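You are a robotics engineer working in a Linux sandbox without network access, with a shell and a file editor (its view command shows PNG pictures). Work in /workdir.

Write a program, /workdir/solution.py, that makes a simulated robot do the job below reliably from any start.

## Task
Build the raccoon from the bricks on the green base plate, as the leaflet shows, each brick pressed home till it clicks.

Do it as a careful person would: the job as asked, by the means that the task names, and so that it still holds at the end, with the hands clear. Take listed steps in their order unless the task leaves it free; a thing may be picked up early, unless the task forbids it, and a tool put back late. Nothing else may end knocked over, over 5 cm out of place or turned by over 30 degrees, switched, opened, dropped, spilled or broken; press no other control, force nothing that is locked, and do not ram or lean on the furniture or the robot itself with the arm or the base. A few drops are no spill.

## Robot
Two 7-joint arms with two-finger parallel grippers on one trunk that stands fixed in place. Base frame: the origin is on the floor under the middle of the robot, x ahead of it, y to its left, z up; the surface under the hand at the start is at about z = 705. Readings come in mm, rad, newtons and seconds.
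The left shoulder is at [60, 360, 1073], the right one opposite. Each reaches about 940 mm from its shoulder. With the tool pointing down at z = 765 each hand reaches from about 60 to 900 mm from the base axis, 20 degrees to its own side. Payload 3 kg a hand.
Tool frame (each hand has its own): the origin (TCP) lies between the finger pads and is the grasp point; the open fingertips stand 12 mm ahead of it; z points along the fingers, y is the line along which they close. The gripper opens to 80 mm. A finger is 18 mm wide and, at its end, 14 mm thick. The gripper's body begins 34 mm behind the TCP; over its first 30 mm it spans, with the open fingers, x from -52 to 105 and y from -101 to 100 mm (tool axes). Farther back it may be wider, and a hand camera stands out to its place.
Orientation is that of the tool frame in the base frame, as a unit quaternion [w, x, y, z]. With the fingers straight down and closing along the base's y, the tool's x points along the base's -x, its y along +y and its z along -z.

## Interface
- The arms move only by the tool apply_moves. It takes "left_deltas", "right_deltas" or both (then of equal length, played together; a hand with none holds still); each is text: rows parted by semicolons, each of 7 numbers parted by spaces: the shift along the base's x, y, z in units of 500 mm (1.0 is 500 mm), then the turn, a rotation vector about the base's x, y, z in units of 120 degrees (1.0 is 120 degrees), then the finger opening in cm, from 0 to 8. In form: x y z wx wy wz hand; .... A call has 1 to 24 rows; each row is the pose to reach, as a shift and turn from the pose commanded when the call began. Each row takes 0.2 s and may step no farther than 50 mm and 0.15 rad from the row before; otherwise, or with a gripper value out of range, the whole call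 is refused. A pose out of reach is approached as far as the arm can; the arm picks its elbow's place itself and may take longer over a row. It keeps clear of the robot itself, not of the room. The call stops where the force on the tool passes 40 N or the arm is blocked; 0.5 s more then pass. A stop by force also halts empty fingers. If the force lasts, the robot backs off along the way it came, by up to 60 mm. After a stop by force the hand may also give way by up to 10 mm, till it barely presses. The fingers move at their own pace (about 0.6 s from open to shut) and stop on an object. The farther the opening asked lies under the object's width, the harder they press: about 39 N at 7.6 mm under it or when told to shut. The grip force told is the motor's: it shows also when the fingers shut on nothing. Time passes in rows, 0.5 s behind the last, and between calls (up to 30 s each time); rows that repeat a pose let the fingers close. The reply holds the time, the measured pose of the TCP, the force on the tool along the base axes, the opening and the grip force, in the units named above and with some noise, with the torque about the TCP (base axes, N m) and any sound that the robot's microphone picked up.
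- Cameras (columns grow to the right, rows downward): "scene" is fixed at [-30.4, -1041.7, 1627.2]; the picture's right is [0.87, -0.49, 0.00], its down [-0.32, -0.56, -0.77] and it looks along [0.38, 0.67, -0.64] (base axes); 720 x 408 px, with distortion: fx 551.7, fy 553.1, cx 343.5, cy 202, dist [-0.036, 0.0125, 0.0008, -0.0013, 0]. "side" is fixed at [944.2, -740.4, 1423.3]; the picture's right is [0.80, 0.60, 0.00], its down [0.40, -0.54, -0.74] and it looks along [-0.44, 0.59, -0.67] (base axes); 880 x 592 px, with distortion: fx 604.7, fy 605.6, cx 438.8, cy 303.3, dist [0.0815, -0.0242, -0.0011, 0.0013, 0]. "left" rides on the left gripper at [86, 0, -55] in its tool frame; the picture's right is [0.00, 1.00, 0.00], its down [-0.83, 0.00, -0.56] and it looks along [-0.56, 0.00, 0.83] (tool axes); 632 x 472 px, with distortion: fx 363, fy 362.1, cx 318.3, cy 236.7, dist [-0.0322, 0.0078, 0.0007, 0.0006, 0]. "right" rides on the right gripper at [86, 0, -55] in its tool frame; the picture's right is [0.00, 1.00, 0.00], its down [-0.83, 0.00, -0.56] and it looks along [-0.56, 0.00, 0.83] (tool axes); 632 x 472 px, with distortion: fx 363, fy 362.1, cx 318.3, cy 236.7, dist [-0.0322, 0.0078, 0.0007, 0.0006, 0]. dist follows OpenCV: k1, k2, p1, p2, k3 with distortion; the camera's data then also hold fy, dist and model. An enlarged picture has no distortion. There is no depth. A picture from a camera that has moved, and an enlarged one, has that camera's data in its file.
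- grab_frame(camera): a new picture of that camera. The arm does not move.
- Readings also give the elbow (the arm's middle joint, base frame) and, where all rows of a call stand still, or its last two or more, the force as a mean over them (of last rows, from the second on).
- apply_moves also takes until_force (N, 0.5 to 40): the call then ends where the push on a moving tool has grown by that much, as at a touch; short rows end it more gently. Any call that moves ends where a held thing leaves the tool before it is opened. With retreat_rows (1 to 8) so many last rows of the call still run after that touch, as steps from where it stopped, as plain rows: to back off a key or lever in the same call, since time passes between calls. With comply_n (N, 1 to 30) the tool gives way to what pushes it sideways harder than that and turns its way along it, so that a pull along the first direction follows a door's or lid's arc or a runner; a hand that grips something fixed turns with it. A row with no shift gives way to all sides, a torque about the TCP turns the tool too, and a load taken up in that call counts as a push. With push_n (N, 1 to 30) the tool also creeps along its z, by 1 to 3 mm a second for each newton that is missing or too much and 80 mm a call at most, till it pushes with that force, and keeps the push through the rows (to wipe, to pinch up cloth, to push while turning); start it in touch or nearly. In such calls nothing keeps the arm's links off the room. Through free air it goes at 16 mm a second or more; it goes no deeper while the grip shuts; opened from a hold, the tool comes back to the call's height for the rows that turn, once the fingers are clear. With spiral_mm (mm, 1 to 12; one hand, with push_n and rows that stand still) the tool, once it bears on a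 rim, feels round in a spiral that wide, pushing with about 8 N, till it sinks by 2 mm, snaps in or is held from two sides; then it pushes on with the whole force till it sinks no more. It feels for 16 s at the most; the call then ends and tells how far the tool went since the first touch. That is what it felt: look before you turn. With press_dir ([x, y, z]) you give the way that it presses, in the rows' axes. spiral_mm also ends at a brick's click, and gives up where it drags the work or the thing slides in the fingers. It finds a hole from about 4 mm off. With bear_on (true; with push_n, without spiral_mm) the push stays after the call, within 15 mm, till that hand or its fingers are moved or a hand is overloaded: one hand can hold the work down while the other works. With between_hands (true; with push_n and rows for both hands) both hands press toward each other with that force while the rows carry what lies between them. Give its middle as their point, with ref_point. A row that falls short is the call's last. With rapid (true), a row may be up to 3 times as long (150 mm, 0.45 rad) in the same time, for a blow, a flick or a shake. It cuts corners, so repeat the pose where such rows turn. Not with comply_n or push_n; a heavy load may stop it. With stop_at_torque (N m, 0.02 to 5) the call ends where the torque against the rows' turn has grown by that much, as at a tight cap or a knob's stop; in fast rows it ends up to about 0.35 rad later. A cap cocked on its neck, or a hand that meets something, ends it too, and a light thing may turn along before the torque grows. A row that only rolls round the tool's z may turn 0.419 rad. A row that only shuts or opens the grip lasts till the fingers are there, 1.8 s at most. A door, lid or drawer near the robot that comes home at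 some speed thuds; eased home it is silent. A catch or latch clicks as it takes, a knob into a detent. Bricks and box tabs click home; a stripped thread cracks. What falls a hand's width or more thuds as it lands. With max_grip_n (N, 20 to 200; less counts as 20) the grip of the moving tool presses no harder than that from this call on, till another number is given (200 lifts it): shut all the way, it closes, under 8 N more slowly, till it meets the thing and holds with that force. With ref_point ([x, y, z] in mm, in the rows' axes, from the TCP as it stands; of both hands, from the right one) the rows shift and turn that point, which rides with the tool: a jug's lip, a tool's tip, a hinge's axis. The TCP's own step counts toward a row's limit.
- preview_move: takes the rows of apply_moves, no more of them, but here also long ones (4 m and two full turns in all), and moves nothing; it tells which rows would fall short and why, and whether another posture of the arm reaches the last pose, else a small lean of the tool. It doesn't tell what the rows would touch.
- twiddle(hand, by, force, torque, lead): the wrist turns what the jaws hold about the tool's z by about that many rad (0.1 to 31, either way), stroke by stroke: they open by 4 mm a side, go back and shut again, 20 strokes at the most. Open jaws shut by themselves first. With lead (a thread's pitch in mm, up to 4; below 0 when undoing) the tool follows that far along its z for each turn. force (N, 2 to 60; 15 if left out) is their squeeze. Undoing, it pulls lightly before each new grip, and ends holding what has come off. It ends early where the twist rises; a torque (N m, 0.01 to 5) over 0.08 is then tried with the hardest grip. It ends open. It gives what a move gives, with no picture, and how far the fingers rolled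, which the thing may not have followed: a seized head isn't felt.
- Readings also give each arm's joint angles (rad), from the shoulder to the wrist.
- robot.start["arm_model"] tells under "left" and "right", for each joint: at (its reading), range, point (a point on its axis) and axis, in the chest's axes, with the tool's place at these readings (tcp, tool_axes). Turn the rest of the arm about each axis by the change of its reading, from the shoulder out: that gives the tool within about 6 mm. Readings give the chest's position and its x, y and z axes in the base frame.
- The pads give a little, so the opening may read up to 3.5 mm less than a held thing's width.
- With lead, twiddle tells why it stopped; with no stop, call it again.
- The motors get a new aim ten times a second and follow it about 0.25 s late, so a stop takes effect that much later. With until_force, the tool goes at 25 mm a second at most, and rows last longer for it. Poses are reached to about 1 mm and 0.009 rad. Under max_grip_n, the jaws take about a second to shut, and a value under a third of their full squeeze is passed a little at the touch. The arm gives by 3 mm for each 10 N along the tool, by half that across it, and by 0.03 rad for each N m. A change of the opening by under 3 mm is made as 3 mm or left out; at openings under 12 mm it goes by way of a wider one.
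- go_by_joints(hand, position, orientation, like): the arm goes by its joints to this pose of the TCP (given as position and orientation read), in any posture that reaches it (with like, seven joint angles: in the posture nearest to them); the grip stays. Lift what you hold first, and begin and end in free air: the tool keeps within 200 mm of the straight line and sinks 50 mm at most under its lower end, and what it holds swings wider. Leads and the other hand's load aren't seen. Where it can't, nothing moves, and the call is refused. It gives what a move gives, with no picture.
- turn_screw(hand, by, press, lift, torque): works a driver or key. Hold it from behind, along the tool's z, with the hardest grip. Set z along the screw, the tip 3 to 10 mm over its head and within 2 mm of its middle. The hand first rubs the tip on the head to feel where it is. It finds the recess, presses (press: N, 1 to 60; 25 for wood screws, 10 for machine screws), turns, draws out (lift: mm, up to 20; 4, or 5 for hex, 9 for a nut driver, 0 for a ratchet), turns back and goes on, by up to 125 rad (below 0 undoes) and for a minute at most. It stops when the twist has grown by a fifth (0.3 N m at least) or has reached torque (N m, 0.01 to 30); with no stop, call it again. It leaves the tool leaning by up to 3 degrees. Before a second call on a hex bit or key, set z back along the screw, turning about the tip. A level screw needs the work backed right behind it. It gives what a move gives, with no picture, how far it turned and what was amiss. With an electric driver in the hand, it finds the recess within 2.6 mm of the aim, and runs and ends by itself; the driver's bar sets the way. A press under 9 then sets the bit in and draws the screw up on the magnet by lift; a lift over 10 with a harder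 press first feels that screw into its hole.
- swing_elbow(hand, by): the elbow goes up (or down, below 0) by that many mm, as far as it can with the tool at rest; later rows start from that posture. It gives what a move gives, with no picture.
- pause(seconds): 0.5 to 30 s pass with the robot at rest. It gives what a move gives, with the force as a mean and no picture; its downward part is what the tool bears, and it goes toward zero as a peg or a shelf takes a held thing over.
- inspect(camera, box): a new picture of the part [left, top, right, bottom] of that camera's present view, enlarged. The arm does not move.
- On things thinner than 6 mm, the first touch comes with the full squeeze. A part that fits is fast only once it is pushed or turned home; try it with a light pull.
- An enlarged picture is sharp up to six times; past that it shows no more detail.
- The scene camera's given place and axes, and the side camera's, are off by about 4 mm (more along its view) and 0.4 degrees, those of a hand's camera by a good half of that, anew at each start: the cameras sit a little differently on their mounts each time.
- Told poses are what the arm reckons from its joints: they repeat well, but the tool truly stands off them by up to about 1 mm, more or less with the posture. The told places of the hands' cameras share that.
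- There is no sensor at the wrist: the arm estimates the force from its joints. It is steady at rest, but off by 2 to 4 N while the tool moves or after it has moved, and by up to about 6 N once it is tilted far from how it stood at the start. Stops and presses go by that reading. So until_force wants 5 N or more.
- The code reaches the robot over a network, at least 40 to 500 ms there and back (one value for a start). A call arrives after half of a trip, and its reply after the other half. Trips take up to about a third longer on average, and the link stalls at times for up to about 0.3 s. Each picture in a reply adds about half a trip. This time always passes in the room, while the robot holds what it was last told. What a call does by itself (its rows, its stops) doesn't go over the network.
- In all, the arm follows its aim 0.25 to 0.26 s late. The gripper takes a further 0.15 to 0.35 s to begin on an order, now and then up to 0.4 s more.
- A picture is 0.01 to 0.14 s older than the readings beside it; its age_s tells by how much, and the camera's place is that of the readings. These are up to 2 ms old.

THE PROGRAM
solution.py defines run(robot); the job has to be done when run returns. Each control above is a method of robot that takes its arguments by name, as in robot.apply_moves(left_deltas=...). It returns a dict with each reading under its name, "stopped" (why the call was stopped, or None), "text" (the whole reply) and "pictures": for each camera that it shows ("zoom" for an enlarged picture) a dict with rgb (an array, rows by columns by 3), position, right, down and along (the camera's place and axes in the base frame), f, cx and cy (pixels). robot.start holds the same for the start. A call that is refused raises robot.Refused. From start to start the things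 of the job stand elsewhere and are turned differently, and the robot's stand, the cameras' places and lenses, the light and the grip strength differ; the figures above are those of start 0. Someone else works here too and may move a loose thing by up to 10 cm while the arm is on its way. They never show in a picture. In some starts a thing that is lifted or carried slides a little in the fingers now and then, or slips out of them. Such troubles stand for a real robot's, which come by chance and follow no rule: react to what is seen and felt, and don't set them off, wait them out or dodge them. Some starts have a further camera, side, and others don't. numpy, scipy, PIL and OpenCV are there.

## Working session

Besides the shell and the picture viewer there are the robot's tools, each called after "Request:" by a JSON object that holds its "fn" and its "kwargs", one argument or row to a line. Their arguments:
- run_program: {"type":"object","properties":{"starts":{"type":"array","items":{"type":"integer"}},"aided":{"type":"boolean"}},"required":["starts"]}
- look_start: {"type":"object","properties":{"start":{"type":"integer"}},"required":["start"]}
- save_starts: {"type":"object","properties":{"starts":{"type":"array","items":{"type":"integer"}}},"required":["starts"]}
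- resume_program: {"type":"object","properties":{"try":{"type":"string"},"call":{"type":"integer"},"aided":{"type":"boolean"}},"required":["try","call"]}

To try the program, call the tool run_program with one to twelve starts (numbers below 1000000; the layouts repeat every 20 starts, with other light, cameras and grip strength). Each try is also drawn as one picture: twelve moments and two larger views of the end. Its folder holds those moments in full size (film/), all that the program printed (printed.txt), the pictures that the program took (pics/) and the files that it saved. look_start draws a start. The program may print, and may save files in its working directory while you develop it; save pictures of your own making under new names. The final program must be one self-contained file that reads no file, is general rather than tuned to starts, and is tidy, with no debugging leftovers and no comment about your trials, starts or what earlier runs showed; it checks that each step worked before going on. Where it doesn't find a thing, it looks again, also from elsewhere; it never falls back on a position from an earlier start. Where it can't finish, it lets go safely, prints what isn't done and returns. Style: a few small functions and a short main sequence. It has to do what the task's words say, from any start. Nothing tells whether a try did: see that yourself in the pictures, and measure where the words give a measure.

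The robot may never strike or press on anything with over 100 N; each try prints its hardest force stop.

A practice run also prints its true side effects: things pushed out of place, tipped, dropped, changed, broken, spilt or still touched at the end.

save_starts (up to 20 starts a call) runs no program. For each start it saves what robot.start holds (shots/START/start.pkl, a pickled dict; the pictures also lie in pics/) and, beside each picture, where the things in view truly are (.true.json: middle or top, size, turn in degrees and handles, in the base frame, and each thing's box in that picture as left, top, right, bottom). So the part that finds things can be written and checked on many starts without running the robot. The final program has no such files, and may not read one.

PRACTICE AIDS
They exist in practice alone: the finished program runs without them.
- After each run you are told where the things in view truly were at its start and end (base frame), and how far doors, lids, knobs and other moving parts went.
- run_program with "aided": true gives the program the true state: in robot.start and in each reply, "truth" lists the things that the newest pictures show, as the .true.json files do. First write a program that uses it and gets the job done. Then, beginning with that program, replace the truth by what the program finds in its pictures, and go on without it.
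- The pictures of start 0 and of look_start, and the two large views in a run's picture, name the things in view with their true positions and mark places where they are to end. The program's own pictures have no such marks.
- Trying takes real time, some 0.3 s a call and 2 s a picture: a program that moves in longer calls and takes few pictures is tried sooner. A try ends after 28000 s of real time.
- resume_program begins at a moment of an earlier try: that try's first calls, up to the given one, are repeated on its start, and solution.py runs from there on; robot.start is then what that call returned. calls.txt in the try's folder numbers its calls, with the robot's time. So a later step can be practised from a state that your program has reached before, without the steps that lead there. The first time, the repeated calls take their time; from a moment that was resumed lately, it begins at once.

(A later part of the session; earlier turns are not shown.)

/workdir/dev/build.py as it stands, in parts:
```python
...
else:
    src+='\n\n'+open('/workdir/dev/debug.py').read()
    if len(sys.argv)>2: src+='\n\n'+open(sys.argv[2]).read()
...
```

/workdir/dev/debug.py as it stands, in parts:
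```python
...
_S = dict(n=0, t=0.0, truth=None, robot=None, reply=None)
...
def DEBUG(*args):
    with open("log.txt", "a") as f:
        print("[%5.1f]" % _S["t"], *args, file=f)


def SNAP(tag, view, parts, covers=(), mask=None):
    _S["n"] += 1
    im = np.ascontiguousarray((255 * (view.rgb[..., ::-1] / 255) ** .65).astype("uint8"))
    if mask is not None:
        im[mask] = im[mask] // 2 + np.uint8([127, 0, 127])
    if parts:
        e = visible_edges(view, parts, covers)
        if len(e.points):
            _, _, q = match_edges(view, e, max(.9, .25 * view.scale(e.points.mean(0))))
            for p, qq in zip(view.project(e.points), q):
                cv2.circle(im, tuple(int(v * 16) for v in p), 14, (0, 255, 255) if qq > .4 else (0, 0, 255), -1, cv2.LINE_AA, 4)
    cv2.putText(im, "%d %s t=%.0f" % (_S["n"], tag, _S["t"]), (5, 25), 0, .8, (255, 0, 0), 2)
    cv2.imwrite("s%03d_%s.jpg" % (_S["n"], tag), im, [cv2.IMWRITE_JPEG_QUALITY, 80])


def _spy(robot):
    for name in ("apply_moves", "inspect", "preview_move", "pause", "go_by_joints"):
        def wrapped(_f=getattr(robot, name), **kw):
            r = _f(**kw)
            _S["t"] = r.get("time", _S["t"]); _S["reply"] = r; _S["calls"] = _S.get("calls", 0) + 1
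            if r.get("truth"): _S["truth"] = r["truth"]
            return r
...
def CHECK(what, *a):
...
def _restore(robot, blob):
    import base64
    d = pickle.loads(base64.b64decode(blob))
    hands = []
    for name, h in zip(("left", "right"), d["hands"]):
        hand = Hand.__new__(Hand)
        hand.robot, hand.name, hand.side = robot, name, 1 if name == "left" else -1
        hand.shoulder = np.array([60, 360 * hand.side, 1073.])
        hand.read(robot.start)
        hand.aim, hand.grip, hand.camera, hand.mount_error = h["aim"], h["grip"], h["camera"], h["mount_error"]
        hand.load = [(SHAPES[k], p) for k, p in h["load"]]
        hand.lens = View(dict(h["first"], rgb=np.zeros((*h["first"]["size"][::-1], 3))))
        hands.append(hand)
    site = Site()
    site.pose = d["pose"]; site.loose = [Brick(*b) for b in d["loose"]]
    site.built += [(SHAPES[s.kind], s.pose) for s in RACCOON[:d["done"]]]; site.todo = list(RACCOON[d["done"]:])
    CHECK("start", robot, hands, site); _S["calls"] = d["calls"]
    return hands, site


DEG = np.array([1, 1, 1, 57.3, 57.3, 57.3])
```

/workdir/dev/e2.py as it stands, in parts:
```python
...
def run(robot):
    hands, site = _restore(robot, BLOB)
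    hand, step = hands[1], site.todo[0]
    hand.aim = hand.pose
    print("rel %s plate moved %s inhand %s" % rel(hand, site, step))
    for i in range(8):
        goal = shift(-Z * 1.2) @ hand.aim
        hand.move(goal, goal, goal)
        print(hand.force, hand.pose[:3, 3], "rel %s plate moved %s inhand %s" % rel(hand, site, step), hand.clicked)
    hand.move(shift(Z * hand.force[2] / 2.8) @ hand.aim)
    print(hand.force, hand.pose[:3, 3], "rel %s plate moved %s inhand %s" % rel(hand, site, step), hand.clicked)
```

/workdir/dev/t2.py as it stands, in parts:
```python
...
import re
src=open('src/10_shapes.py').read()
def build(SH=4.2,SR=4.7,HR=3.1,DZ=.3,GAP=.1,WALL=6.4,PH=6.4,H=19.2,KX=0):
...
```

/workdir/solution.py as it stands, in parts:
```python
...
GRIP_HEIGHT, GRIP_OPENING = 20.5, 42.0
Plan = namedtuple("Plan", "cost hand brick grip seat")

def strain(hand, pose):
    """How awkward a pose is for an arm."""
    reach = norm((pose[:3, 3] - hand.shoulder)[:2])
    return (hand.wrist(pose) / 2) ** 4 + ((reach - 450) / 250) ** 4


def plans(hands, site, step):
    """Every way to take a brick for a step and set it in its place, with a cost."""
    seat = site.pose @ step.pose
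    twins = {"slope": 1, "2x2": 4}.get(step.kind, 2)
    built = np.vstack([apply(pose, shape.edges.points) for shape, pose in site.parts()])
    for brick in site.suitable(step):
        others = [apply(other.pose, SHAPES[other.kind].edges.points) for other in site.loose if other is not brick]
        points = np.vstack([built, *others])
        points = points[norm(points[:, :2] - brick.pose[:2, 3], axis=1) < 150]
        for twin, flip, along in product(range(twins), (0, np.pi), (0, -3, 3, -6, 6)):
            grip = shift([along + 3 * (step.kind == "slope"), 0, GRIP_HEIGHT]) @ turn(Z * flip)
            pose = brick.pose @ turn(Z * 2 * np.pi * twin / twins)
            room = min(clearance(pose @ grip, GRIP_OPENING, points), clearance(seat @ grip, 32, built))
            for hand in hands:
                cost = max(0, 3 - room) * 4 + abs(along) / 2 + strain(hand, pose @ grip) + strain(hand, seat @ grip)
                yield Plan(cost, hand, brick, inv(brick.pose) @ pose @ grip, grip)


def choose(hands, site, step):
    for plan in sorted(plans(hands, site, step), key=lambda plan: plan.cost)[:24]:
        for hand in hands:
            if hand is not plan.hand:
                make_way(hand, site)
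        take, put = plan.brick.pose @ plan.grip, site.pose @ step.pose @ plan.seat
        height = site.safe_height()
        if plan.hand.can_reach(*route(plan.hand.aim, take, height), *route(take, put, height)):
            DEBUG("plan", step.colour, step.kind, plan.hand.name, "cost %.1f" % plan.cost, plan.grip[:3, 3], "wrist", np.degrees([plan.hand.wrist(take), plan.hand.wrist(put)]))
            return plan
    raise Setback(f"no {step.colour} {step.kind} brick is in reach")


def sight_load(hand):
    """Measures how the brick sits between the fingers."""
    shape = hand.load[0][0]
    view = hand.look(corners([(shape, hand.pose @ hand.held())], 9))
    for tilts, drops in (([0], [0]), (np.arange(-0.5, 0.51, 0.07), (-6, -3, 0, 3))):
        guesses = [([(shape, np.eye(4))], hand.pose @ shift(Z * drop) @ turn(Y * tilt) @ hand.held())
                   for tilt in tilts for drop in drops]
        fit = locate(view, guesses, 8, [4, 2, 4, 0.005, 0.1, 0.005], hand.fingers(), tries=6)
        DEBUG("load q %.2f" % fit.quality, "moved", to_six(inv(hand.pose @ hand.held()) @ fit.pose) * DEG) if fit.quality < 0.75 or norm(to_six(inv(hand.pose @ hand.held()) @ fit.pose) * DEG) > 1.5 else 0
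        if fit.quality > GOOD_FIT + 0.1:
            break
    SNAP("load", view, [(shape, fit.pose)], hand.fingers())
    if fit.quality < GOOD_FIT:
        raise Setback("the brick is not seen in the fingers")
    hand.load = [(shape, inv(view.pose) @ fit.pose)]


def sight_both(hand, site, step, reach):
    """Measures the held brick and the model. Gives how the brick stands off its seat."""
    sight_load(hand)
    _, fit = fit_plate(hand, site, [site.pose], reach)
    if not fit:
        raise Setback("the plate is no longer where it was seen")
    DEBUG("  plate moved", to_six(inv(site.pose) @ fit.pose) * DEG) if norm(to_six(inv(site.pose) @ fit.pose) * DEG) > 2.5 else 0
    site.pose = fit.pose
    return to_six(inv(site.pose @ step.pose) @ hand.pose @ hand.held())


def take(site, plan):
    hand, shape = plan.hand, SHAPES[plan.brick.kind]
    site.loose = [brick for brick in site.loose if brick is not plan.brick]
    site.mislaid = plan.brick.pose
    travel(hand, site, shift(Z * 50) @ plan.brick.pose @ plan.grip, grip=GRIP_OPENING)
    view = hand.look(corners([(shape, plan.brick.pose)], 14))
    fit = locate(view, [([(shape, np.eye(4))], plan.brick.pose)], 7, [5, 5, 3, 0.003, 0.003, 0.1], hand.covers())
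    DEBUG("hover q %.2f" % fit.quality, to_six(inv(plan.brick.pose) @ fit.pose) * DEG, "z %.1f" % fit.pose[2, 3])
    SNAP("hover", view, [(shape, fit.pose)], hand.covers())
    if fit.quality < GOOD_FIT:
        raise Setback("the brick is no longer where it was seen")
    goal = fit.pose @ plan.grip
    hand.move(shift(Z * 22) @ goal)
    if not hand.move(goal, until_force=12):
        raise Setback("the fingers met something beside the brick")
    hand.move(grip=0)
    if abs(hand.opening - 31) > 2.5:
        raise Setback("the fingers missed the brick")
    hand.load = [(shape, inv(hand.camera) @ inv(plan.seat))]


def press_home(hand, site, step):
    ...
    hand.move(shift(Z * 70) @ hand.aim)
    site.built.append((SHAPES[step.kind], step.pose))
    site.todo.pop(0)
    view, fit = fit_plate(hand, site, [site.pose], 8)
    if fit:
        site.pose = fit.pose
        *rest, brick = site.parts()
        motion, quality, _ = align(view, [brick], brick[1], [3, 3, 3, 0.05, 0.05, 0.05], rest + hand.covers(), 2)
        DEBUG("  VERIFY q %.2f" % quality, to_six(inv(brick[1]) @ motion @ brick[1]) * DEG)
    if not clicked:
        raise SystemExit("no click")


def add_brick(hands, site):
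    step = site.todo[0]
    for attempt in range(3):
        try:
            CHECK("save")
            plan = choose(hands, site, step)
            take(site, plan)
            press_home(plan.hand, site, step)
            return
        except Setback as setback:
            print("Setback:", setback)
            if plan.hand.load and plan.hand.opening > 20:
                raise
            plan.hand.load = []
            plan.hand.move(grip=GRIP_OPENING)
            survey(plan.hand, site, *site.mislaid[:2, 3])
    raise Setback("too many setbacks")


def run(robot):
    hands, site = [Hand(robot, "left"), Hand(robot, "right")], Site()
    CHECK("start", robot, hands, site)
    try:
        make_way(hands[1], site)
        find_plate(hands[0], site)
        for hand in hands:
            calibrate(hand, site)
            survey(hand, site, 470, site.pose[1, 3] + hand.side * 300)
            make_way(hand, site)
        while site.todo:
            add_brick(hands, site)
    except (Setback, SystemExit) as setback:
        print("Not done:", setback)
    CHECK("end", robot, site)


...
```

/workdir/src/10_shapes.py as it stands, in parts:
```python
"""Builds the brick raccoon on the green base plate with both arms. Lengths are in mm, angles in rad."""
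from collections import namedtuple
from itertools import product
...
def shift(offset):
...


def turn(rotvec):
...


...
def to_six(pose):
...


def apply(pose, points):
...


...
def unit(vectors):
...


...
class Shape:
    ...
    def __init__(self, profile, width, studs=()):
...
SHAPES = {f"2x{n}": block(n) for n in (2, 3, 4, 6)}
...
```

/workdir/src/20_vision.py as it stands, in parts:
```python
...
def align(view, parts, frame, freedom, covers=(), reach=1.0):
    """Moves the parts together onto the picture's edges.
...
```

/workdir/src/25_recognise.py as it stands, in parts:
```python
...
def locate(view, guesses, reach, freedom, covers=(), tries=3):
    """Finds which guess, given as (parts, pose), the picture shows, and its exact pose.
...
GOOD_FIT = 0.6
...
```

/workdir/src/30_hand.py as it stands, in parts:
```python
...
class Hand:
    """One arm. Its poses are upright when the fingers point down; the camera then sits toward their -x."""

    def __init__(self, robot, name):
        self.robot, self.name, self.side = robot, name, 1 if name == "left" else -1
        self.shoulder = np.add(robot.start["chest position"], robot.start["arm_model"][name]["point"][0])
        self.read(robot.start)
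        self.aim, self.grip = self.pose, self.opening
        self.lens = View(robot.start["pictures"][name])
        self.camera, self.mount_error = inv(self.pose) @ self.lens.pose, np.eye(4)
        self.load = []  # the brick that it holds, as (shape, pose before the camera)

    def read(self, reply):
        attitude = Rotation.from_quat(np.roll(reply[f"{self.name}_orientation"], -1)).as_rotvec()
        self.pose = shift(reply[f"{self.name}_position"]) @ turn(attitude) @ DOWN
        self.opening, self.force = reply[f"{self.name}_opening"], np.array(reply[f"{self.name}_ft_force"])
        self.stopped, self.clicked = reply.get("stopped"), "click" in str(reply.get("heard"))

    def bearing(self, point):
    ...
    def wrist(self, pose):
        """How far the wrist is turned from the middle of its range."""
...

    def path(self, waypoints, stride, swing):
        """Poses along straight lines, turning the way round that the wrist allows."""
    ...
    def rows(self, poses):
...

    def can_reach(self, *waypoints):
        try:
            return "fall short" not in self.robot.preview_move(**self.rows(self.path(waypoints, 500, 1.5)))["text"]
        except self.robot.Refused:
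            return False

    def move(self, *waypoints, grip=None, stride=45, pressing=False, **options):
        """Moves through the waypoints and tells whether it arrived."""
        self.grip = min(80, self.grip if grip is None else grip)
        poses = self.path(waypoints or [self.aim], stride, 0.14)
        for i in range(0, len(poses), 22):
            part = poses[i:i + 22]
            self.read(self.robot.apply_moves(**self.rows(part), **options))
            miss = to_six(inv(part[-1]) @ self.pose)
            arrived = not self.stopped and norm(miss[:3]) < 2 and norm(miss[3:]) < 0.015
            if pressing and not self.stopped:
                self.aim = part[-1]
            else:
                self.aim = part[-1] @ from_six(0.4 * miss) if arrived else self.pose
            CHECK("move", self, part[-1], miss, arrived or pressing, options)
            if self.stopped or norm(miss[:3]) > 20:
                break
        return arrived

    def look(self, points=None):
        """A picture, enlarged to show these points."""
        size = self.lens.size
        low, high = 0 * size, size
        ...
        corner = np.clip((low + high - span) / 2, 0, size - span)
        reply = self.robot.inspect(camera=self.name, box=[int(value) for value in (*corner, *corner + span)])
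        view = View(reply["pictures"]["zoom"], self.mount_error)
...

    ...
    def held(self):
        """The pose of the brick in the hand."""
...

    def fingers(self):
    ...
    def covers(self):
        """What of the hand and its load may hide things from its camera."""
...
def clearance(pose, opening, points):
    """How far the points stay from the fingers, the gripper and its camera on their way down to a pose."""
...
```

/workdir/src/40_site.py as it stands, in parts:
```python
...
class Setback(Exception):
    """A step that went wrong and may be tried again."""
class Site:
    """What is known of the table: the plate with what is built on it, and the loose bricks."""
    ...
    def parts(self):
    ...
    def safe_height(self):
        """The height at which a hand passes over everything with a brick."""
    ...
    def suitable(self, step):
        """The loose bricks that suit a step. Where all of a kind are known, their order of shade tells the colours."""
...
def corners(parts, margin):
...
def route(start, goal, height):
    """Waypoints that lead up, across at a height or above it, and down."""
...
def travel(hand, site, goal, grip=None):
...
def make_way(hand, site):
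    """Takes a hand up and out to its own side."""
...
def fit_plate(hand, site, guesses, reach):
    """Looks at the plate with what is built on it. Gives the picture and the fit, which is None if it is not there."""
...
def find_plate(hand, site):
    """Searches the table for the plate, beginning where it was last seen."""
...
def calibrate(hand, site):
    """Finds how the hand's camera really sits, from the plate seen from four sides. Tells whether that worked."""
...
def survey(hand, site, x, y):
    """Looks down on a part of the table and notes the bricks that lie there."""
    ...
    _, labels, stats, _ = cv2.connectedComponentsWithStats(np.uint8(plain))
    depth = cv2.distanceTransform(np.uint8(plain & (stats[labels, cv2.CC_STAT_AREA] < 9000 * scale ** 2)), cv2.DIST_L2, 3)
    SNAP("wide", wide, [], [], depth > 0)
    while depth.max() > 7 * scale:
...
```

View /workdir/start0/pics/000_side.png

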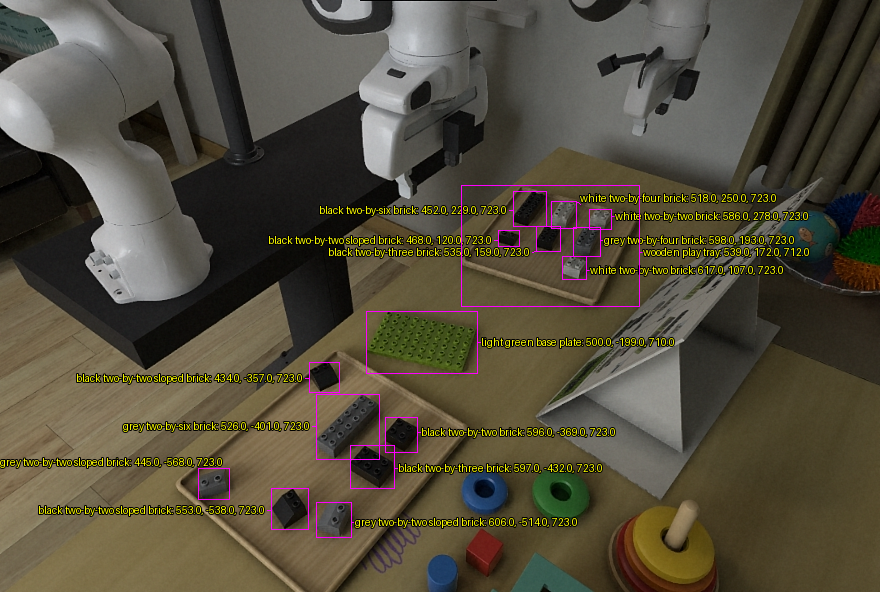

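```bash
cd /workdir && cp -r src dev/src_v1 && python3 - <<'E'
p='src/10_shapes.py'; s=open(p).read()
s=s.replace('from collections import namedtuple','from collections import namedtuple')
open(p,'w').write(s)
p='src/30_hand.py'; s=open(p).read()
s=s.replace('''    def __init__(self, robot, name):
        self.robot, self.name, self.side = robot, name, 1 if name == "left" else -1
''','''    def __init__(self, robot, name, sounds):
        self.robot, self.name, self.side, self.sounds = robot, name, 1 if name == "left" else -1, sounds
''')
s=s.replace('''        self.stopped, self.clicked = reply.get("stopped"), "click" in str(reply.get("heard"))
''','''        self.stopped = reply.get("stopped")

    def call(self, control, **arguments):
        reply = getattr(self.robot, control)(**arguments)
        self.sounds.append(str(reply.get("heard")))
        return reply

    def clicks(self):
        """How many bricks were heard to click home, less those that popped off again."""
        return sum(sound.count("click") - sound.count("pop") for sound in self.sounds)
''')
s=s.replace('self.robot.preview_move(**self.rows(self.path(waypoints, 500, 1.5)))','self.call("preview_move", **self.rows(self.path(waypoints, 500, 1.5)))')
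s=s.replace('self.robot.apply_moves(**self.rows(part), **options)','self.call("apply_moves", **self.rows(part), **options)')
s=s.replace('self.robot.inspect(camera=','self.call("inspect", camera=')
open(p,'w').write(s)
p='src/40_site.py'; s=open(p).read()
s=s.replace('''    depth = cv2.distanceTransform(np.uint8(plain & (stats[labels, cv2.CC_STAT_AREA] < 9000 * scale ** 2)), cv2.DIST_L2, 3)
''','''    inside = (stats[:, :2] > 0).all(1) & (stats[:, :2] + stats[:, 2:4] < wide.size).all(1)
    depth = cv2.distanceTransform(np.uint8(plain & (inside & (stats[:, 4] < 9000 * scale ** 2))[labels]), cv2.DIST_L2, 3)
''')
open(p,'w').write(s)
p='dev/debug.py'; s=open(p).read()
s=s.replace('''    hands = []
    for name, h''','''    hands, sounds = [], []
    for name, h''').replace('hand.read(robot.start)','hand.read(robot.start); hand.sounds = sounds')
s=s.replace('''            if r.get("truth"): _S''','''            if r.get("heard") and _n != "apply_moves": DEBUG("heard in", _n, r.get("heard"))
            if r.get("truth"): _S''').replace('def wrapped(_f=getattr(robot, name), **kw):','def wrapped(_f=getattr(robot, name), _n=name, **kw):')
s=s.replace('''    cv2.imwrite("s%03d_%s.jpg" % (_S["n"], tag), im, [cv2.IMWRITE_JPEG_QUALITY, 80])''','''    cv2.imwrite("s%03d_c%d_%s.jpg" % (_S["n"], _S.get("calls", 0), tag), im, [cv2.IMWRITE_JPEG_QUALITY, 80])''')
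s=s.replace('print("[%5.1f]" % _S["t"], *args, file=f)','print("[%5.1f #%d]" % (_S["t"], _S.get("calls", 0)), *args, file=f)')
open(p,'w').write(s)
E
cat > src/50_build.py <<'E'
# ---------------------------------------------------------------- building

GRIP_HEIGHT, GRIP_OPENING = 20.5, 42.0
ENTERED = 3.8  # a brick lower than this over its seat has begun to slide onto the studs
NUDGES = [(0, 0), (0, 0), (0.5, 0), (-0.5, 0), (0, 0.4), (0, -0.4), (0.9, 0), (-0.9, 0), (0, 0)]
Plan = namedtuple("Plan", "cost hand brick grip seat")


def strain(hand, pose):
    """How awkward a pose is for an arm."""
    reach = norm((pose[:3, 3] - hand.shoulder)[:2])
    return (hand.wrist(pose) / 2) ** 4 + ((reach - 450) / 250) ** 4


def plans(hands, site, step):
    """Every way to take a brick for a step and set it in its place, with a cost."""
    seat = site.pose @ step.pose
    twins = {"slope": 1, "2x2": 4}.get(step.kind, 2)
    built = np.vstack([apply(pose, shape.edges.points) for shape, pose in site.parts()])
    for brick in site.suitable(step):
        others = [apply(other.pose, SHAPES[other.kind].edges.points) for other in site.loose if other is not brick]
        points = np.vstack([built, *others])
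        points = points[norm(points[:, :2] - brick.pose[:2, 3], axis=1) < 150]
        for twin, flip, along in product(range(twins), (0, np.pi), (0, -3, 3, -6, 6)):
            grip = shift([along + 3 * (step.kind == "slope"), 0, GRIP_HEIGHT]) @ turn(Z * flip)
            pose = brick.pose @ turn(Z * 2 * np.pi * twin / twins)
            room = min(clearance(pose @ grip, GRIP_OPENING, points), clearance(seat @ grip, 32, built))
            for hand in hands:
                cost = max(0, 3 - room) * 4 + abs(along) / 2 + strain(hand, pose @ grip) + strain(hand, seat @ grip)
                yield Plan(cost, hand, brick, inv(brick.pose) @ pose @ grip, grip)


def choose(hands, site, step):
    for plan in sorted(plans(hands, site, step), key=lambda plan: plan.cost)[:24]:
        for hand in hands:
            if hand is not plan.hand:
                make_way(hand, site)
        take, put = plan.brick.pose @ plan.grip, site.pose @ step.pose @ plan.seat
        height = site.safe_height()
        if plan.hand.can_reach(*route(plan.hand.aim, take, height), *route(take, put, height)):
            DEBUG("plan", step.colour, step.kind, plan.hand.name, "cost %.1f" % plan.cost, plan.grip[:3, 3], "wrist", np.degrees([plan.hand.wrist(take), plan.hand.wrist(put)]))
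            return plan
    raise Setback(f"no {step.colour} {step.kind} brick is in reach")


def sight_load(hand):
    """Measures how the brick sits between the fingers."""
    shape = hand.load[0][0]
    view = hand.look(corners([(shape, hand.pose @ hand.held())], 9))
    for tilts, drops in (([0], [0]), (np.arange(-0.5, 0.51, 0.07), (-6, -3, 0, 3))):
        guesses = [([(shape, np.eye(4))], hand.pose @ shift(Z * drop) @ turn(Y * tilt) @ hand.held())
                   for tilt in tilts for drop in drops]
        fit = locate(view, guesses, 8, [4, 2, 4, 0.005, 0.1, 0.005], hand.fingers(), tries=6)
        DEBUG("  load q %.2f" % fit.quality, "moved", to_six(inv(hand.pose @ hand.held()) @ fit.pose) * DEG) if fit.quality < 0.7 or norm(to_six(inv(hand.pose @ hand.held()) @ fit.pose) * DEG) > 2 else 0
        if fit.quality > GOOD_FIT + 0.1:
            break
    SNAP("load", view, [(shape, fit.pose)], hand.fingers())
    if fit.quality < GOOD_FIT:
        raise Setback("the brick is not seen in the fingers")
    hand.load = [(shape, inv(view.pose) @ fit.pose)]


def sight_both(hand, site, step, reach):
    """Measures the held brick and the model. Gives how the brick stands off its seat."""
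    sight_load(hand)
    _, fit = fit_plate(hand, site, [site.pose], reach)
    if not fit:
        find_plate(hand, site)
        raise Setback("the plate is no longer where it was seen")
    DEBUG("  plate moved", to_six(inv(site.pose) @ fit.pose) * DEG) if norm(to_six(inv(site.pose) @ fit.pose) * DEG) > 2.5 else 0
    site.pose = fit.pose
    return to_six(inv(site.pose @ step.pose) @ hand.pose @ hand.held())


def take(site, plan):
    hand, shape = plan.hand, SHAPES[plan.brick.kind]
    site.loose = [brick for brick in site.loose if brick is not plan.brick]
    site.mislaid = plan.brick.pose
    travel(hand, site, shift(Z * 50) @ plan.brick.pose @ plan.grip, grip=GRIP_OPENING)
    view = hand.look(corners([(shape, plan.brick.pose)], 14))
    fit = locate(view, [([(shape, np.eye(4))], plan.brick.pose)], 7, [5, 5, 3, 0.003, 0.003, 0.1], hand.covers())
    DEBUG("  hover q %.2f" % fit.quality, to_six(inv(plan.brick.pose) @ fit.pose) * DEG, "z %.1f" % fit.pose[2, 3])
    SNAP("hover", view, [(shape, fit.pose)], hand.covers())
    if fit.quality < GOOD_FIT:
        raise Setback("the brick is no longer where it was seen")
    goal = fit.pose @ plan.grip
    hand.move(shift(Z * 22) @ goal)
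    if not hand.move(goal, until_force=12):
        raise Setback("the fingers met something beside the brick")
    hand.move(grip=0)
    if abs(hand.opening - 31) > 2.5:
        raise Setback("the fingers missed the brick")
    hand.load = [(shape, inv(hand.camera) @ inv(plan.seat))]


def press(hand, force, clicks):
    """Pushes down till so many clicks are counted or the force is reached. Tells whether they are."""
    start, inward = hand.aim, unit((hand.shoulder - hand.pose[:3, 3]) * [1, 1, 0])
    for depth in np.arange(1, 14) * 1.3:
        if hand.clicks() >= clicks or hand.stopped or hand.force[2] > force:
            break
        hand.move(shift(0.04 * hand.force[2] * inward - depth * Z) @ start, pressing=True)  # the arm yields outward
        DEBUG("    press F", hand.force, hand.sounds[-1], "op", hand.opening)
    return hand.clicks() >= clicks


def set_down(hand, site, step):
    """Brings the held brick onto its studs, coming in beside its neighbour, and presses it."""
    def over(height, aside=0.0, nudge=(0, 0)):
        return site.pose @ shift([aside, 0, height]) @ step.pose @ inv(hand.held()) @ shift([*nudge, 0])

    clicks = hand.clicks() + 1
    if not travel(hand, site, over(60)) and hand.opening < 20:
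        raise Setback("the brick slipped out")
    sight_both(hand, site, step, 8)
    hand.move(over(25, 3), over(11, 3), over(11, 3))
    sight_both(hand, site, step, 4)
    hand.move(over(6.5, 2), over(6.5))
    for nudge in NUDGES:
        hand.move(*[over(6.5, 0, nudge)] * 2, pressing=True)
        hand.move(*[over(-1, 0, nudge)] * 2, stride=1.5, pressing=True)
        DEBUG("    touch F", hand.force, hand.sounds[-1])
        if press(hand, 13, clicks):
            return True
        off = sight_both(hand, site, step, 4)
        DEBUG("  PROBE", step.colour, step.kind, nudge, off * DEG, "F", hand.force, "held", to_six(hand.held())[:3])
        if off[2] < ENTERED:
            if press(hand, 31, clicks):
                return True
            off = sight_both(hand, site, step, 4)
            DEBUG("  HARD", step.colour, step.kind, nudge, off * DEG, "F", hand.force, "held", to_six(hand.held())[:3])
            if off[2] < ENTERED - 1:
                return False
    raise Setback("the brick does not find its studs")


def put(hand, site, step):
    clicked = set_down(hand, site, step)
    DEBUG("  SEATED", step.colour, step.kind, clicked, "F", hand.force, sight_both(hand, site, step, 4) * DEG, "held", to_six(hand.held())[:3], "flip", np.sign(hand.held()[0, 0]))
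    hand.move(hand.pose, pressing=True)
    hand.move(grip=GRIP_OPENING)
    hand.load = []
    hand.move(shift(Z * 70) @ hand.aim)
    site.built.append((SHAPES[step.kind], step.pose))
    site.todo.pop(0)
    view, fit = fit_plate(hand, site, [site.pose], 8)
    if fit:
        site.pose = fit.pose
        *rest, brick = site.parts()
        motion, quality, _ = align(view, [brick], brick[1], [3, 3, 3, 0.05, 0.05, 0.05], rest + hand.covers(), 2)
        DEBUG("  VERIFY q %.2f" % quality, to_six(inv(brick[1]) @ motion @ brick[1]) * DEG, "clicks", hand.clicks())
    if not clicked:
        raise SystemExit("no click")


def add_brick(hands, site):
    step = site.todo[0]
    for attempt in range(3):
        try:
            CHECK("save")
            plan = choose(hands, site, step)
            take(site, plan)
            put(plan.hand, site, step)
            return
        except Setback as setback:
            DEBUG("SETBACK", setback)
            if plan.hand.load and plan.hand.opening > 20:
                raise
            plan.hand.load = []
            plan.hand.move(grip=GRIP_OPENING)
            survey(plan.hand, site, *plan.hand.pose[:2, 3])
    raise Setback("too many setbacks")


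def run(robot):
    sounds, site = [], Site()
    hands = [Hand(robot, name, sounds) for name in ("left", "right")]
    CHECK("start", robot, hands, site)
    try:
        make_way(hands[1], site)
        find_plate(hands[0], site)
        for hand in hands:
            calibrate(hand, site)
            survey(hand, site, 470, site.pose[1, 3] + hand.side * 300)
            make_way(hand, site)
        DEBUG("LOOSE", len(site.loose), [(b.kind, round(b.shade, 2)) for b in site.loose])
        while site.todo:
            add_brick(hands, site)
    except (Setback, SystemExit) as setback:
        print("Not done:", setback)
    for hand in hands:
        make_way(hand, site)
    CHECK("end", robot, site)
E
python3 dev/build.py dev
```

```text
dev 919 lines; longest 223
```

Request:
{"fn": "run_program", "kwargs": {
  "starts": [0,1,2,3,4,5]
}}

```text
start 0: the program ran to its end; ended at 485 s after 447 calls; force stops 0; side effects: none; picture: runs/015_start0/film.png
truly, at the start (base frame, mm): light green base plate middle [500.0, -199.0, 710.0], turned -160.0 degrees; black two-by-three brick middle [535.0, 159.0, 723.0], turned 101.0 degrees; black two-by-three brick middle [597.0, -432.0, 723.0], turned -176.0 degrees; black two-by-two brick middle [596.0, -369.0, 723.0], turned 94.0 degrees; grey two-by-six brick middle [526.0, -401.0, 723.0], turned 92.0 degrees; white two-by-two brick middle [617.0, 107.0, 723.0], turned 95.0 degrees; white two-by-two brick middle [586.0, 278.0, 723.0], turned 96.0 degrees; grey two-by-two sloped brick middle [606.0, -514.0, 723.0], turned -161.0 degrees; grey two-by-two sloped brick middle [445.0, -568.0, 723.0], turned 147.0 degrees; black two-by-two sloped brick middle [468.0, 120.0, 723.0], turned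 101.0 degrees; white two-by-four brick middle [518.0, 250.0, 723.0], turned -79.0 degrees; black two-by-six brick middle [452.0, 229.0, 723.0], turned -81.0 degrees; grey two-by-four brick middle [598.0, 193.0, 723.0], turned 100.0 degrees; black two-by-two sloped brick middle [553.0, -538.0, 723.0], turned -105.0 degrees; black two-by-two sloped brick middle [434.0, -357.0, 723.0], turned -19.0 degrees; wooden play tray middle [539.0, 172.0, 712.0], turned -81.0 degrees
truly, at the end (base frame, mm): light green base plate middle [506.0, -201.0, 710.0], turned -160.0 degrees; black two-by-three brick middle [488.0, -199.0, 723.0], turned 110.0 degrees; black two-by-three brick middle [548.0, -178.0, 723.0], turned -70.0 degrees; black two-by-two brick middle [460.0, -217.0, 723.0], turned 110.0 degrees; grey two-by-six brick middle [521.0, -196.0, 742.0], turned 20.0 degrees; white two-by-two brick middle [521.0, -196.0, 761.0], turned 20.0 degrees; white two-by-two brick middle [460.0, -217.0, 742.0], turned 19.0 degrees; grey two-by-two sloped brick middle [491.0, -207.0, 761.0], turned -161.0 degrees; grey two-by-two sloped brick middle [551.0, -185.0, 761.0], turned 19.0 degrees; black two-by-two sloped brick middle [506.0, -202.0, 839.0], turned 20.0 degrees; white two-by-four brick middle [521.0, -196.0, 781.0], turned -160.0 degrees; black two-by-six brick middle [521.0, -196.0, 800.0], turned -160.0 degrees; grey two-by-four brick middle [521.0, -196.0, 819.0], turned 20.0 degrees; black two-by-two sloped brick middle [536.0, -191.0, 838.0], turned -161.0 degrees; black two-by-two sloped brick middle [460.0, -217.0, 762.0], turned 19.0 degrees; wooden play tray middle [539.0, 172.0, 712.0], turned -81.0 degrees
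truly, parts that move: left birch drawer slides from 0 (shut) to 304 (open) mm: 0 at the start, 0 to 0 on the way, 0 at the end

start 1: the program ran to its end; ended at 149 s after 127 calls; force stops 0; side effects: none; picture: runs/015_start1/film.png
truly, at the start (base frame, mm): light green base plate middle [429.0, -176.0, 710.0], turned -2.0 degrees; black two-by-three brick middle [442.0, 117.0, 723.0], turned 90.0 degrees; black two-by-three brick middle [406.0, -464.0, 723.0], turned -91.0 degrees; black two-by-two brick middle [463.0, -460.0, 723.0], turned -125.0 degrees; grey two-by-six brick middle [523.0, -508.0, 723.0], turned 98.0 degrees; white two-by-two brick middle [513.0, 51.0, 723.0], turned 85.0 degrees; white two-by-two brick middle [515.0, 225.0, 723.0], turned 85.0 degrees; grey two-by-two sloped brick middle [350.0, -694.0, 717.0], turned -99.0 degrees; grey two-by-two sloped brick middle [336.0, -446.0, 723.0], turned -111.0 degrees; black two-by-two sloped brick middle [370.0, 92.0, 723.0], turned 90.0 degrees; white two-by-four brick middle [443.0, 210.0, 723.0], turned -90.0 degrees; black two-by-six brick middle [374.0, 202.0, 723.0], turned -92.0 degrees; grey two-by-four brick middle [511.0, 139.0, 723.0], turned 90.0 degrees; black two-by-two sloped brick middle [354.0, -584.0, 723.0], turned 91.0 degrees; black two-by-two sloped brick middle [527.0, -609.0, 723.0], turned 14.0 degrees; blue stacking ring middle [635.0, -420.0, 714.0], turned -90.0 degrees
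truly, at the end (base frame, mm): light green base plate middle [430.0, -177.0, 710.0], turned -2.0 degrees; black two-by-three brick middle [382.0, -183.0, 723.0], turned 88.0 degrees; black two-by-three brick middle [406.0, -464.0, 723.0], turned -91.0 degrees; black two-by-two brick middle [461.0, -460.0, 723.0], turned -126.0 degrees; grey two-by-six brick middle [523.0, -508.0, 723.0], turned 98.0 degrees; white two-by-two brick middle [513.0, 51.0, 723.0], turned 85.0 degrees; white two-by-two brick middle [515.0, 225.0, 723.0], turned 85.0 degrees; grey two-by-two sloped brick middle [350.0, -694.0, 717.0], turned -99.0 degrees; grey two-by-two sloped brick middle [336.0, -446.0, 723.0], turned -111.0 degrees; black two-by-two sloped brick middle [370.0, 92.0, 723.0], turned 90.0 degrees; white two-by-four brick middle [443.0, 210.0, 723.0], turned -90.0 degrees; black two-by-six brick middle [374.0, 202.0, 723.0], turned -92.0 degrees; grey two-by-four brick middle [511.0, 139.0, 723.0], turned 90.0 degrees; black two-by-two sloped brick middle [354.0, -584.0, 723.0], turned 91.0 degrees; black two-by-two sloped brick middle [527.0, -609.0, 723.0], turned 14.0 degrees; wooden play tray middle [435.0, -500.0, 712.0], turned -90.0 degrees
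truly, parts that move: left birch drawer slides from 0 (shut) to 304 (open) mm: 0 at the start, 0 to 0 on the way, 0 at the end
Not done: too many setbacks

start 2: the program ran to its end; ended at 450 s after 440 calls; force stops 0; side effects: none; picture: runs/015_start2/film.png
truly, at the start (base frame, mm): light green base plate middle [453.0, -64.0, 710.0], turned 175.0 degrees; black two-by-three brick middle [471.0, 207.0, 723.0], turned 92.0 degrees; black two-by-three brick middle [413.0, -281.0, 723.0], turned -136.0 degrees; black two-by-two brick middle [548.0, -318.0, 723.0], turned -115.0 degrees; grey two-by-six brick middle [495.0, -286.0, 723.0], turned 89.0 degrees; white two-by-two brick middle [544.0, 143.0, 723.0], turned 86.0 degrees; white two-by-two brick middle [541.0, 317.0, 723.0], turned 87.0 degrees; grey two-by-two sloped brick middle [555.0, -255.0, 723.0], turned 63.0 degrees; grey two-by-two sloped brick middle [593.0, -404.0, 723.0], turned -113.0 degrees; black two-by-two sloped brick middle [399.0, 179.0, 723.0], turned 92.0 degrees; white two-by-four brick middle [469.0, 300.0, 723.0], turned -88.0 degrees; black two-by-six brick middle [400.0, 289.0, 723.0], turned -90.0 degrees; grey two-by-four brick middle [539.0, 231.0, 723.0], turned 91.0 degrees; black two-by-two sloped brick middle [449.0, -533.0, 717.0], turned 59.0 degrees; black two-by-two sloped brick middle [472.0, -458.0, 723.0], turned -10.0 degrees; blue stacking ring middle [685.0, -270.0, 714.0], turned -90.0 degrees
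truly, at the end (base frame, mm): light green base plate middle [456.0, -62.0, 710.0], turned 174.0 degrees; black two-by-three brick middle [471.0, -72.0, 723.0], turned 84.0 degrees; black two-by-three brick middle [407.0, -66.0, 723.0], turned -96.0 degrees; black two-by-two brick middle [504.0, -67.0, 723.0], turned -96.0 degrees; grey two-by-six brick middle [440.0, -61.0, 742.0], turned -6.0 degrees; white two-by-two brick middle [504.0, -67.0, 742.0], turned 175.0 degrees; white two-by-two brick middle [440.0, -61.0, 762.0], turned 174.0 degrees; grey two-by-two sloped brick middle [408.0, -58.0, 762.0], turned 174.0 degrees; grey two-by-two sloped brick middle [472.0, -64.0, 762.0], turned -6.0 degrees; black two-by-two sloped brick middle [504.0, -67.0, 762.0], turned 175.0 degrees; white two-by-four brick middle [440.0, -61.0, 781.0], turned -6.0 degrees; black two-by-six brick middle [440.0, -61.0, 800.0], turned -6.0 degrees; grey two-by-four brick middle [440.0, -61.0, 819.0], turned 174.0 degrees; black two-by-two sloped brick middle [424.0, -59.0, 839.0], turned -6.0 degrees; black two-by-two sloped brick middle [456.0, -62.0, 839.0], turned 174.0 degrees; wooden play tray middle [477.0, 219.0, 712.0], turned -90.0 degrees
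truly, parts that move: left birch drawer slides from 0 (shut) to 304 (open) mm: 0 at the start, 0 to 0 on the way, 0 at the end; middle birch drawer slides from 0 (shut) to 304 (open) mm: 0 at the start, 0 to 0 on the way, 0 at the end

start 3: the program crashed; ended at 478 s after 435 calls; force stops 0; side effects: none; picture: runs/015_start3/film.png
truly, at the start (base frame, mm): light green base plate middle [488.0, 44.0, 710.0], turned 2.0 degrees; black two-by-three brick middle [541.0, 311.0, 723.0], turned 95.0 degrees; black two-by-three brick middle [449.0, -319.0, 723.0], turned 83.0 degrees; black two-by-two brick middle [587.0, -265.0, 723.0], turned 33.0 degrees; grey two-by-six brick middle [528.0, -277.0, 723.0], turned 84.0 degrees; white two-by-two brick middle [618.0, 251.0, 723.0], turned 89.0 degrees; white two-by-two brick middle [605.0, 424.0, 723.0], turned 90.0 degrees; grey two-by-two sloped brick middle [611.0, -333.0, 723.0], turned 28.0 degrees; grey two-by-two sloped brick middle [522.0, -449.0, 723.0], turned -108.0 degrees; black two-by-two sloped brick middle [471.0, 280.0, 723.0], turned 95.0 degrees; white two-by-four brick middle [534.0, 403.0, 723.0], turned -85.0 degrees; black two-by-six brick middle [466.0, 389.0, 723.0], turned -87.0 degrees; grey two-by-four brick middle [608.0, 338.0, 723.0], turned 94.0 degrees; black two-by-two sloped brick middle [559.0, -404.0, 723.0], turned 85.0 degrees; black two-by-two sloped brick middle [439.0, -249.0, 723.0], turned -165.0 degrees; wooden play tray middle [547.0, 324.0, 712.0], turned -87.0 degrees
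truly, at the end (base frame, mm): light green base plate middle [491.0, 44.0, 710.0], turned 2.0 degrees; black two-by-three brick middle [538.0, 54.0, 723.0], turned 92.0 degrees; black two-by-three brick middle [475.0, 51.0, 723.0], turned 92.0 degrees; black two-by-two brick middle [443.0, 42.0, 723.0], turned 2.0 degrees; grey two-by-six brick middle [507.0, 45.0, 742.0], turned 2.0 degrees; white two-by-two brick middle [507.0, 45.0, 762.0], turned -178.0 degrees; white two-by-two brick middle [443.0, 42.0, 742.0], turned 92.0 degrees; grey two-by-two sloped brick middle [539.0, 46.0, 762.0], turned 2.0 degrees; grey two-by-two sloped brick middle [475.0, 43.0, 762.0], turned -178.0 degrees; black two-by-two sloped brick middle [523.0, 45.0, 838.0], turned -178.0 degrees; white two-by-four brick middle [507.0, 45.0, 781.0], turned 2.0 degrees; black two-by-six brick middle [507.0, 45.0, 800.0], turned 2.0 degrees; grey two-by-four brick middle [507.0, 45.0, 819.0], turned -178.0 degrees; black two-by-two sloped brick middle [443.0, 42.0, 761.0], turned 2.0 degrees; black two-by-two sloped brick middle [439.0, -249.0, 723.0], turned -165.0 degrees; wooden play tray middle [530.0, -326.0, 712.0], turned -98.0 degrees
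truly, parts that move: left birch drawer slides from 0 (shut) to 304 (open) mm: 0 at the start, 0 to 0 on the way, 0 at the end
Traceback (most recent call last):
  File "solution.py", line 795, in add_brick
    plan = choose(hands, site, step)
  File "solution.py", line 677, in choose
    raise Setback(f"no {step.colour} {step.kind} brick is in reach")
<run_path>.Setback: no black slope brick is in reach

During handling of the above exception, another exception occurred:

Traceback (most recent call last):
  File "solution.py", line 822, in run
    add_brick(hands, site)
    ~~~~~~~~~^^^^^^^^^^^^^
  File "solution.py", line 801, in add_brick
    if plan.hand.load and plan.hand.opening > 20:
       ^^^^
UnboundLocalError: cannot access local variable 'plan' where it is not associated with a value

start 4: the program ran to its end; ended at 587 s after 450 calls; force stops 0; side effects: none; picture: runs/015_start4/film.png
truly, at the start (base frame, mm): light green base plate middle [492.0, -162.0, 710.0], turned 49.0 degrees; black two-by-three brick middle [540.0, 187.0, 723.0], turned 96.0 degrees; black two-by-three brick middle [439.0, -442.0, 723.0], turned 88.0 degrees; black two-by-two brick middle [587.0, -512.0, 723.0], turned -54.0 degrees; grey two-by-six brick middle [536.0, -435.0, 723.0], turned 177.0 degrees; white two-by-two brick middle [618.0, 128.0, 723.0], turned 90.0 degrees; white two-by-two brick middle [602.0, 301.0, 723.0], turned 91.0 degrees; grey two-by-two sloped brick middle [520.0, -365.0, 723.0], turned -129.0 degrees; grey two-by-two sloped brick middle [595.0, -380.0, 723.0], turned 107.0 degrees; black two-by-two sloped brick middle [470.0, 154.0, 723.0], turned 96.0 degrees; white two-by-four brick middle [532.0, 279.0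, 723.0], turned -84.0 degrees; black two-by-six brick middle [464.0, 264.0, 723.0], turned -86.0 degrees; grey two-by-four brick middle [606.0, 215.0, 723.0], turned 95.0 degrees; black two-by-two sloped brick middle [529.0, -535.0, 723.0], turned -155.0 degrees; black two-by-two sloped brick middle [433.0, -379.0, 723.0], turned 44.0 degrees; wooden play tray middle [545.0, 199.0, 712.0], turned -86.0 degrees
truly, at the end (base frame, mm): light green base plate middle [496.0, -165.0, 710.0], turned 49.0 degrees; black two-by-three brick middle [480.0, -172.0, 723.0], turned 139.0 degrees; black two-by-three brick middle [522.0, -124.0, 723.0], turned 139.0 degrees; black two-by-two brick middle [465.0, -201.0, 723.0], turned -41.0 degrees; grey two-by-six brick middle [507.0, -153.0, 742.0], turned -131.0 degrees; white two-by-two brick middle [507.0, -153.0, 762.0], turned 49.0 degrees; white two-by-two brick middle [465.0, -201.0, 742.0], turned 49.0 degrees; grey two-by-two sloped brick middle [486.0, -177.0, 762.0], turned -131.0 degrees; grey two-by-two sloped brick middle [528.0, -129.0, 762.0], turned 49.0 degrees; black two-by-two sloped brick middle [497.0, -165.0, 839.0], turned 49.0 degrees; white two-by-four brick middle [507.0, -153.0, 781.0], turned -131.0 degrees; black two-by-six brick middle [507.0, -153.0, 800.0], turned -131.0 degrees; grey two-by-four brick middle [507.0, -153.0, 819.0], turned 49.0 degrees; black two-by-two sloped brick middle [517.0, -141.0, 839.0], turned -131.0 degrees; black two-by-two sloped brick middle [465.0, -201.0, 762.0], turned 49.0 degrees; wooden play tray middle [545.0, 199.0, 712.0], turned -86.0 degrees
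truly, parts that move: left birch drawer slides from 0 (shut) to 304 (open) mm: 0 at the start, 0 to 0 on the way, 0 at the end

start 5: the program ran to its end; ended at 244 s after 217 calls; force stops 0; side effects: none; picture: runs/015_start5/film.png
truly, at the start (base frame, mm): light green base plate middle [381.0, -199.0, 710.0], turned -91.0 degrees; black two-by-three brick middle [371.0, 52.0, 723.0], turned 85.0 degrees; black two-by-three brick middle [310.0, -430.0, 723.0], turned -168.0 degrees; black two-by-two brick middle [452.0, -394.0, 723.0], turned 85.0 degrees; grey two-by-six brick middle [379.0, -415.0, 723.0], turned 83.0 degrees; white two-by-two brick middle [436.0, -20.0, 723.0], turned 79.0 degrees; white two-by-two brick middle [453.0, 153.0, 723.0], turned 80.0 degrees; grey two-by-two sloped brick middle [338.0, -633.0, 717.0], turned -68.0 degrees; grey two-by-two sloped brick middle [308.0, -525.0, 723.0], turned -160.0 degrees; black two-by-two sloped brick middle [296.0, 34.0, 723.0], turned 85.0 degrees; white two-by-four brick middle [380.0, 145.0, 723.0], turned -95.0 degrees; black two-by-six brick middle [311.0, 143.0, 723.0], turned -97.0 degrees; grey two-by-four brick middle [441.0, 68.0, 723.0], turned 84.0 degrees; black two-by-two sloped brick middle [357.0, -573.0, 723.0], turned 85.0 degrees; black two-by-two sloped brick middle [400.0, -517.0, 723.0], turned 153.0 degrees; leaflet middle [673.0, 3.0, 838.0], turned -83.0 degrees
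truly, at the end (base frame, mm): light green base plate middle [381.0, -200.0, 710.0], turned -91.0 degrees; black two-by-three brick middle [374.0, -152.0, 723.0], turned -1.0 degrees; black two-by-three brick middle [373.0, -216.0, 723.0], turned 179.0 degrees; black two-by-two brick middle [380.0, -248.0, 723.0], turned 179.0 degrees; grey two-by-six brick middle [381.0, -184.0, 742.0], turned 89.0 degrees; white two-by-two brick middle [380.0, -248.0, 742.0], turned 89.0 degrees; white two-by-two brick middle [453.0, 153.0, 723.0], turned 80.0 degrees; grey two-by-two sloped brick middle [338.0, -633.0, 717.0], turned -68.0 degrees; grey two-by-two sloped brick middle [308.0, -525.0, 723.0], turned -160.0 degrees; black two-by-two sloped brick middle [296.0, 34.0, 723.0], turned 85.0 degrees; white two-by-four brick middle [380.0, 145.0, 723.0], turned -95.0 degrees; black two-by-six brick middle [311.0, 143.0, 723.0], turned -97.0 degrees; grey two-by-four brick middle [441.0, 68.0, 723.0], turned 84.0 degrees; black two-by-two sloped brick middle [356.0, -573.0, 723.0], turned 85.0 degrees; black two-by-two sloped brick middle [400.0, -517.0, 723.0], turned 153.0 degrees; green hexagon block middle [608.0, -599.0, 724.0], turned -39.0 degrees
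truly, parts that move: left birch drawer slides from 0 (shut) to 304 (open) mm: 0 at the start, 0 to 0 on the way, 0 at the end; shape sorter lid turns from 0 (shut) to 115 (open) degrees: -0 at the start, -0 to -0 on the way, -0 at the end; middle birch drawer slides from 0 (shut) to 304 (open) mm: 0 at the start, 0 to 0 on the way, 0 at the end
Not done: too many setbacks
```

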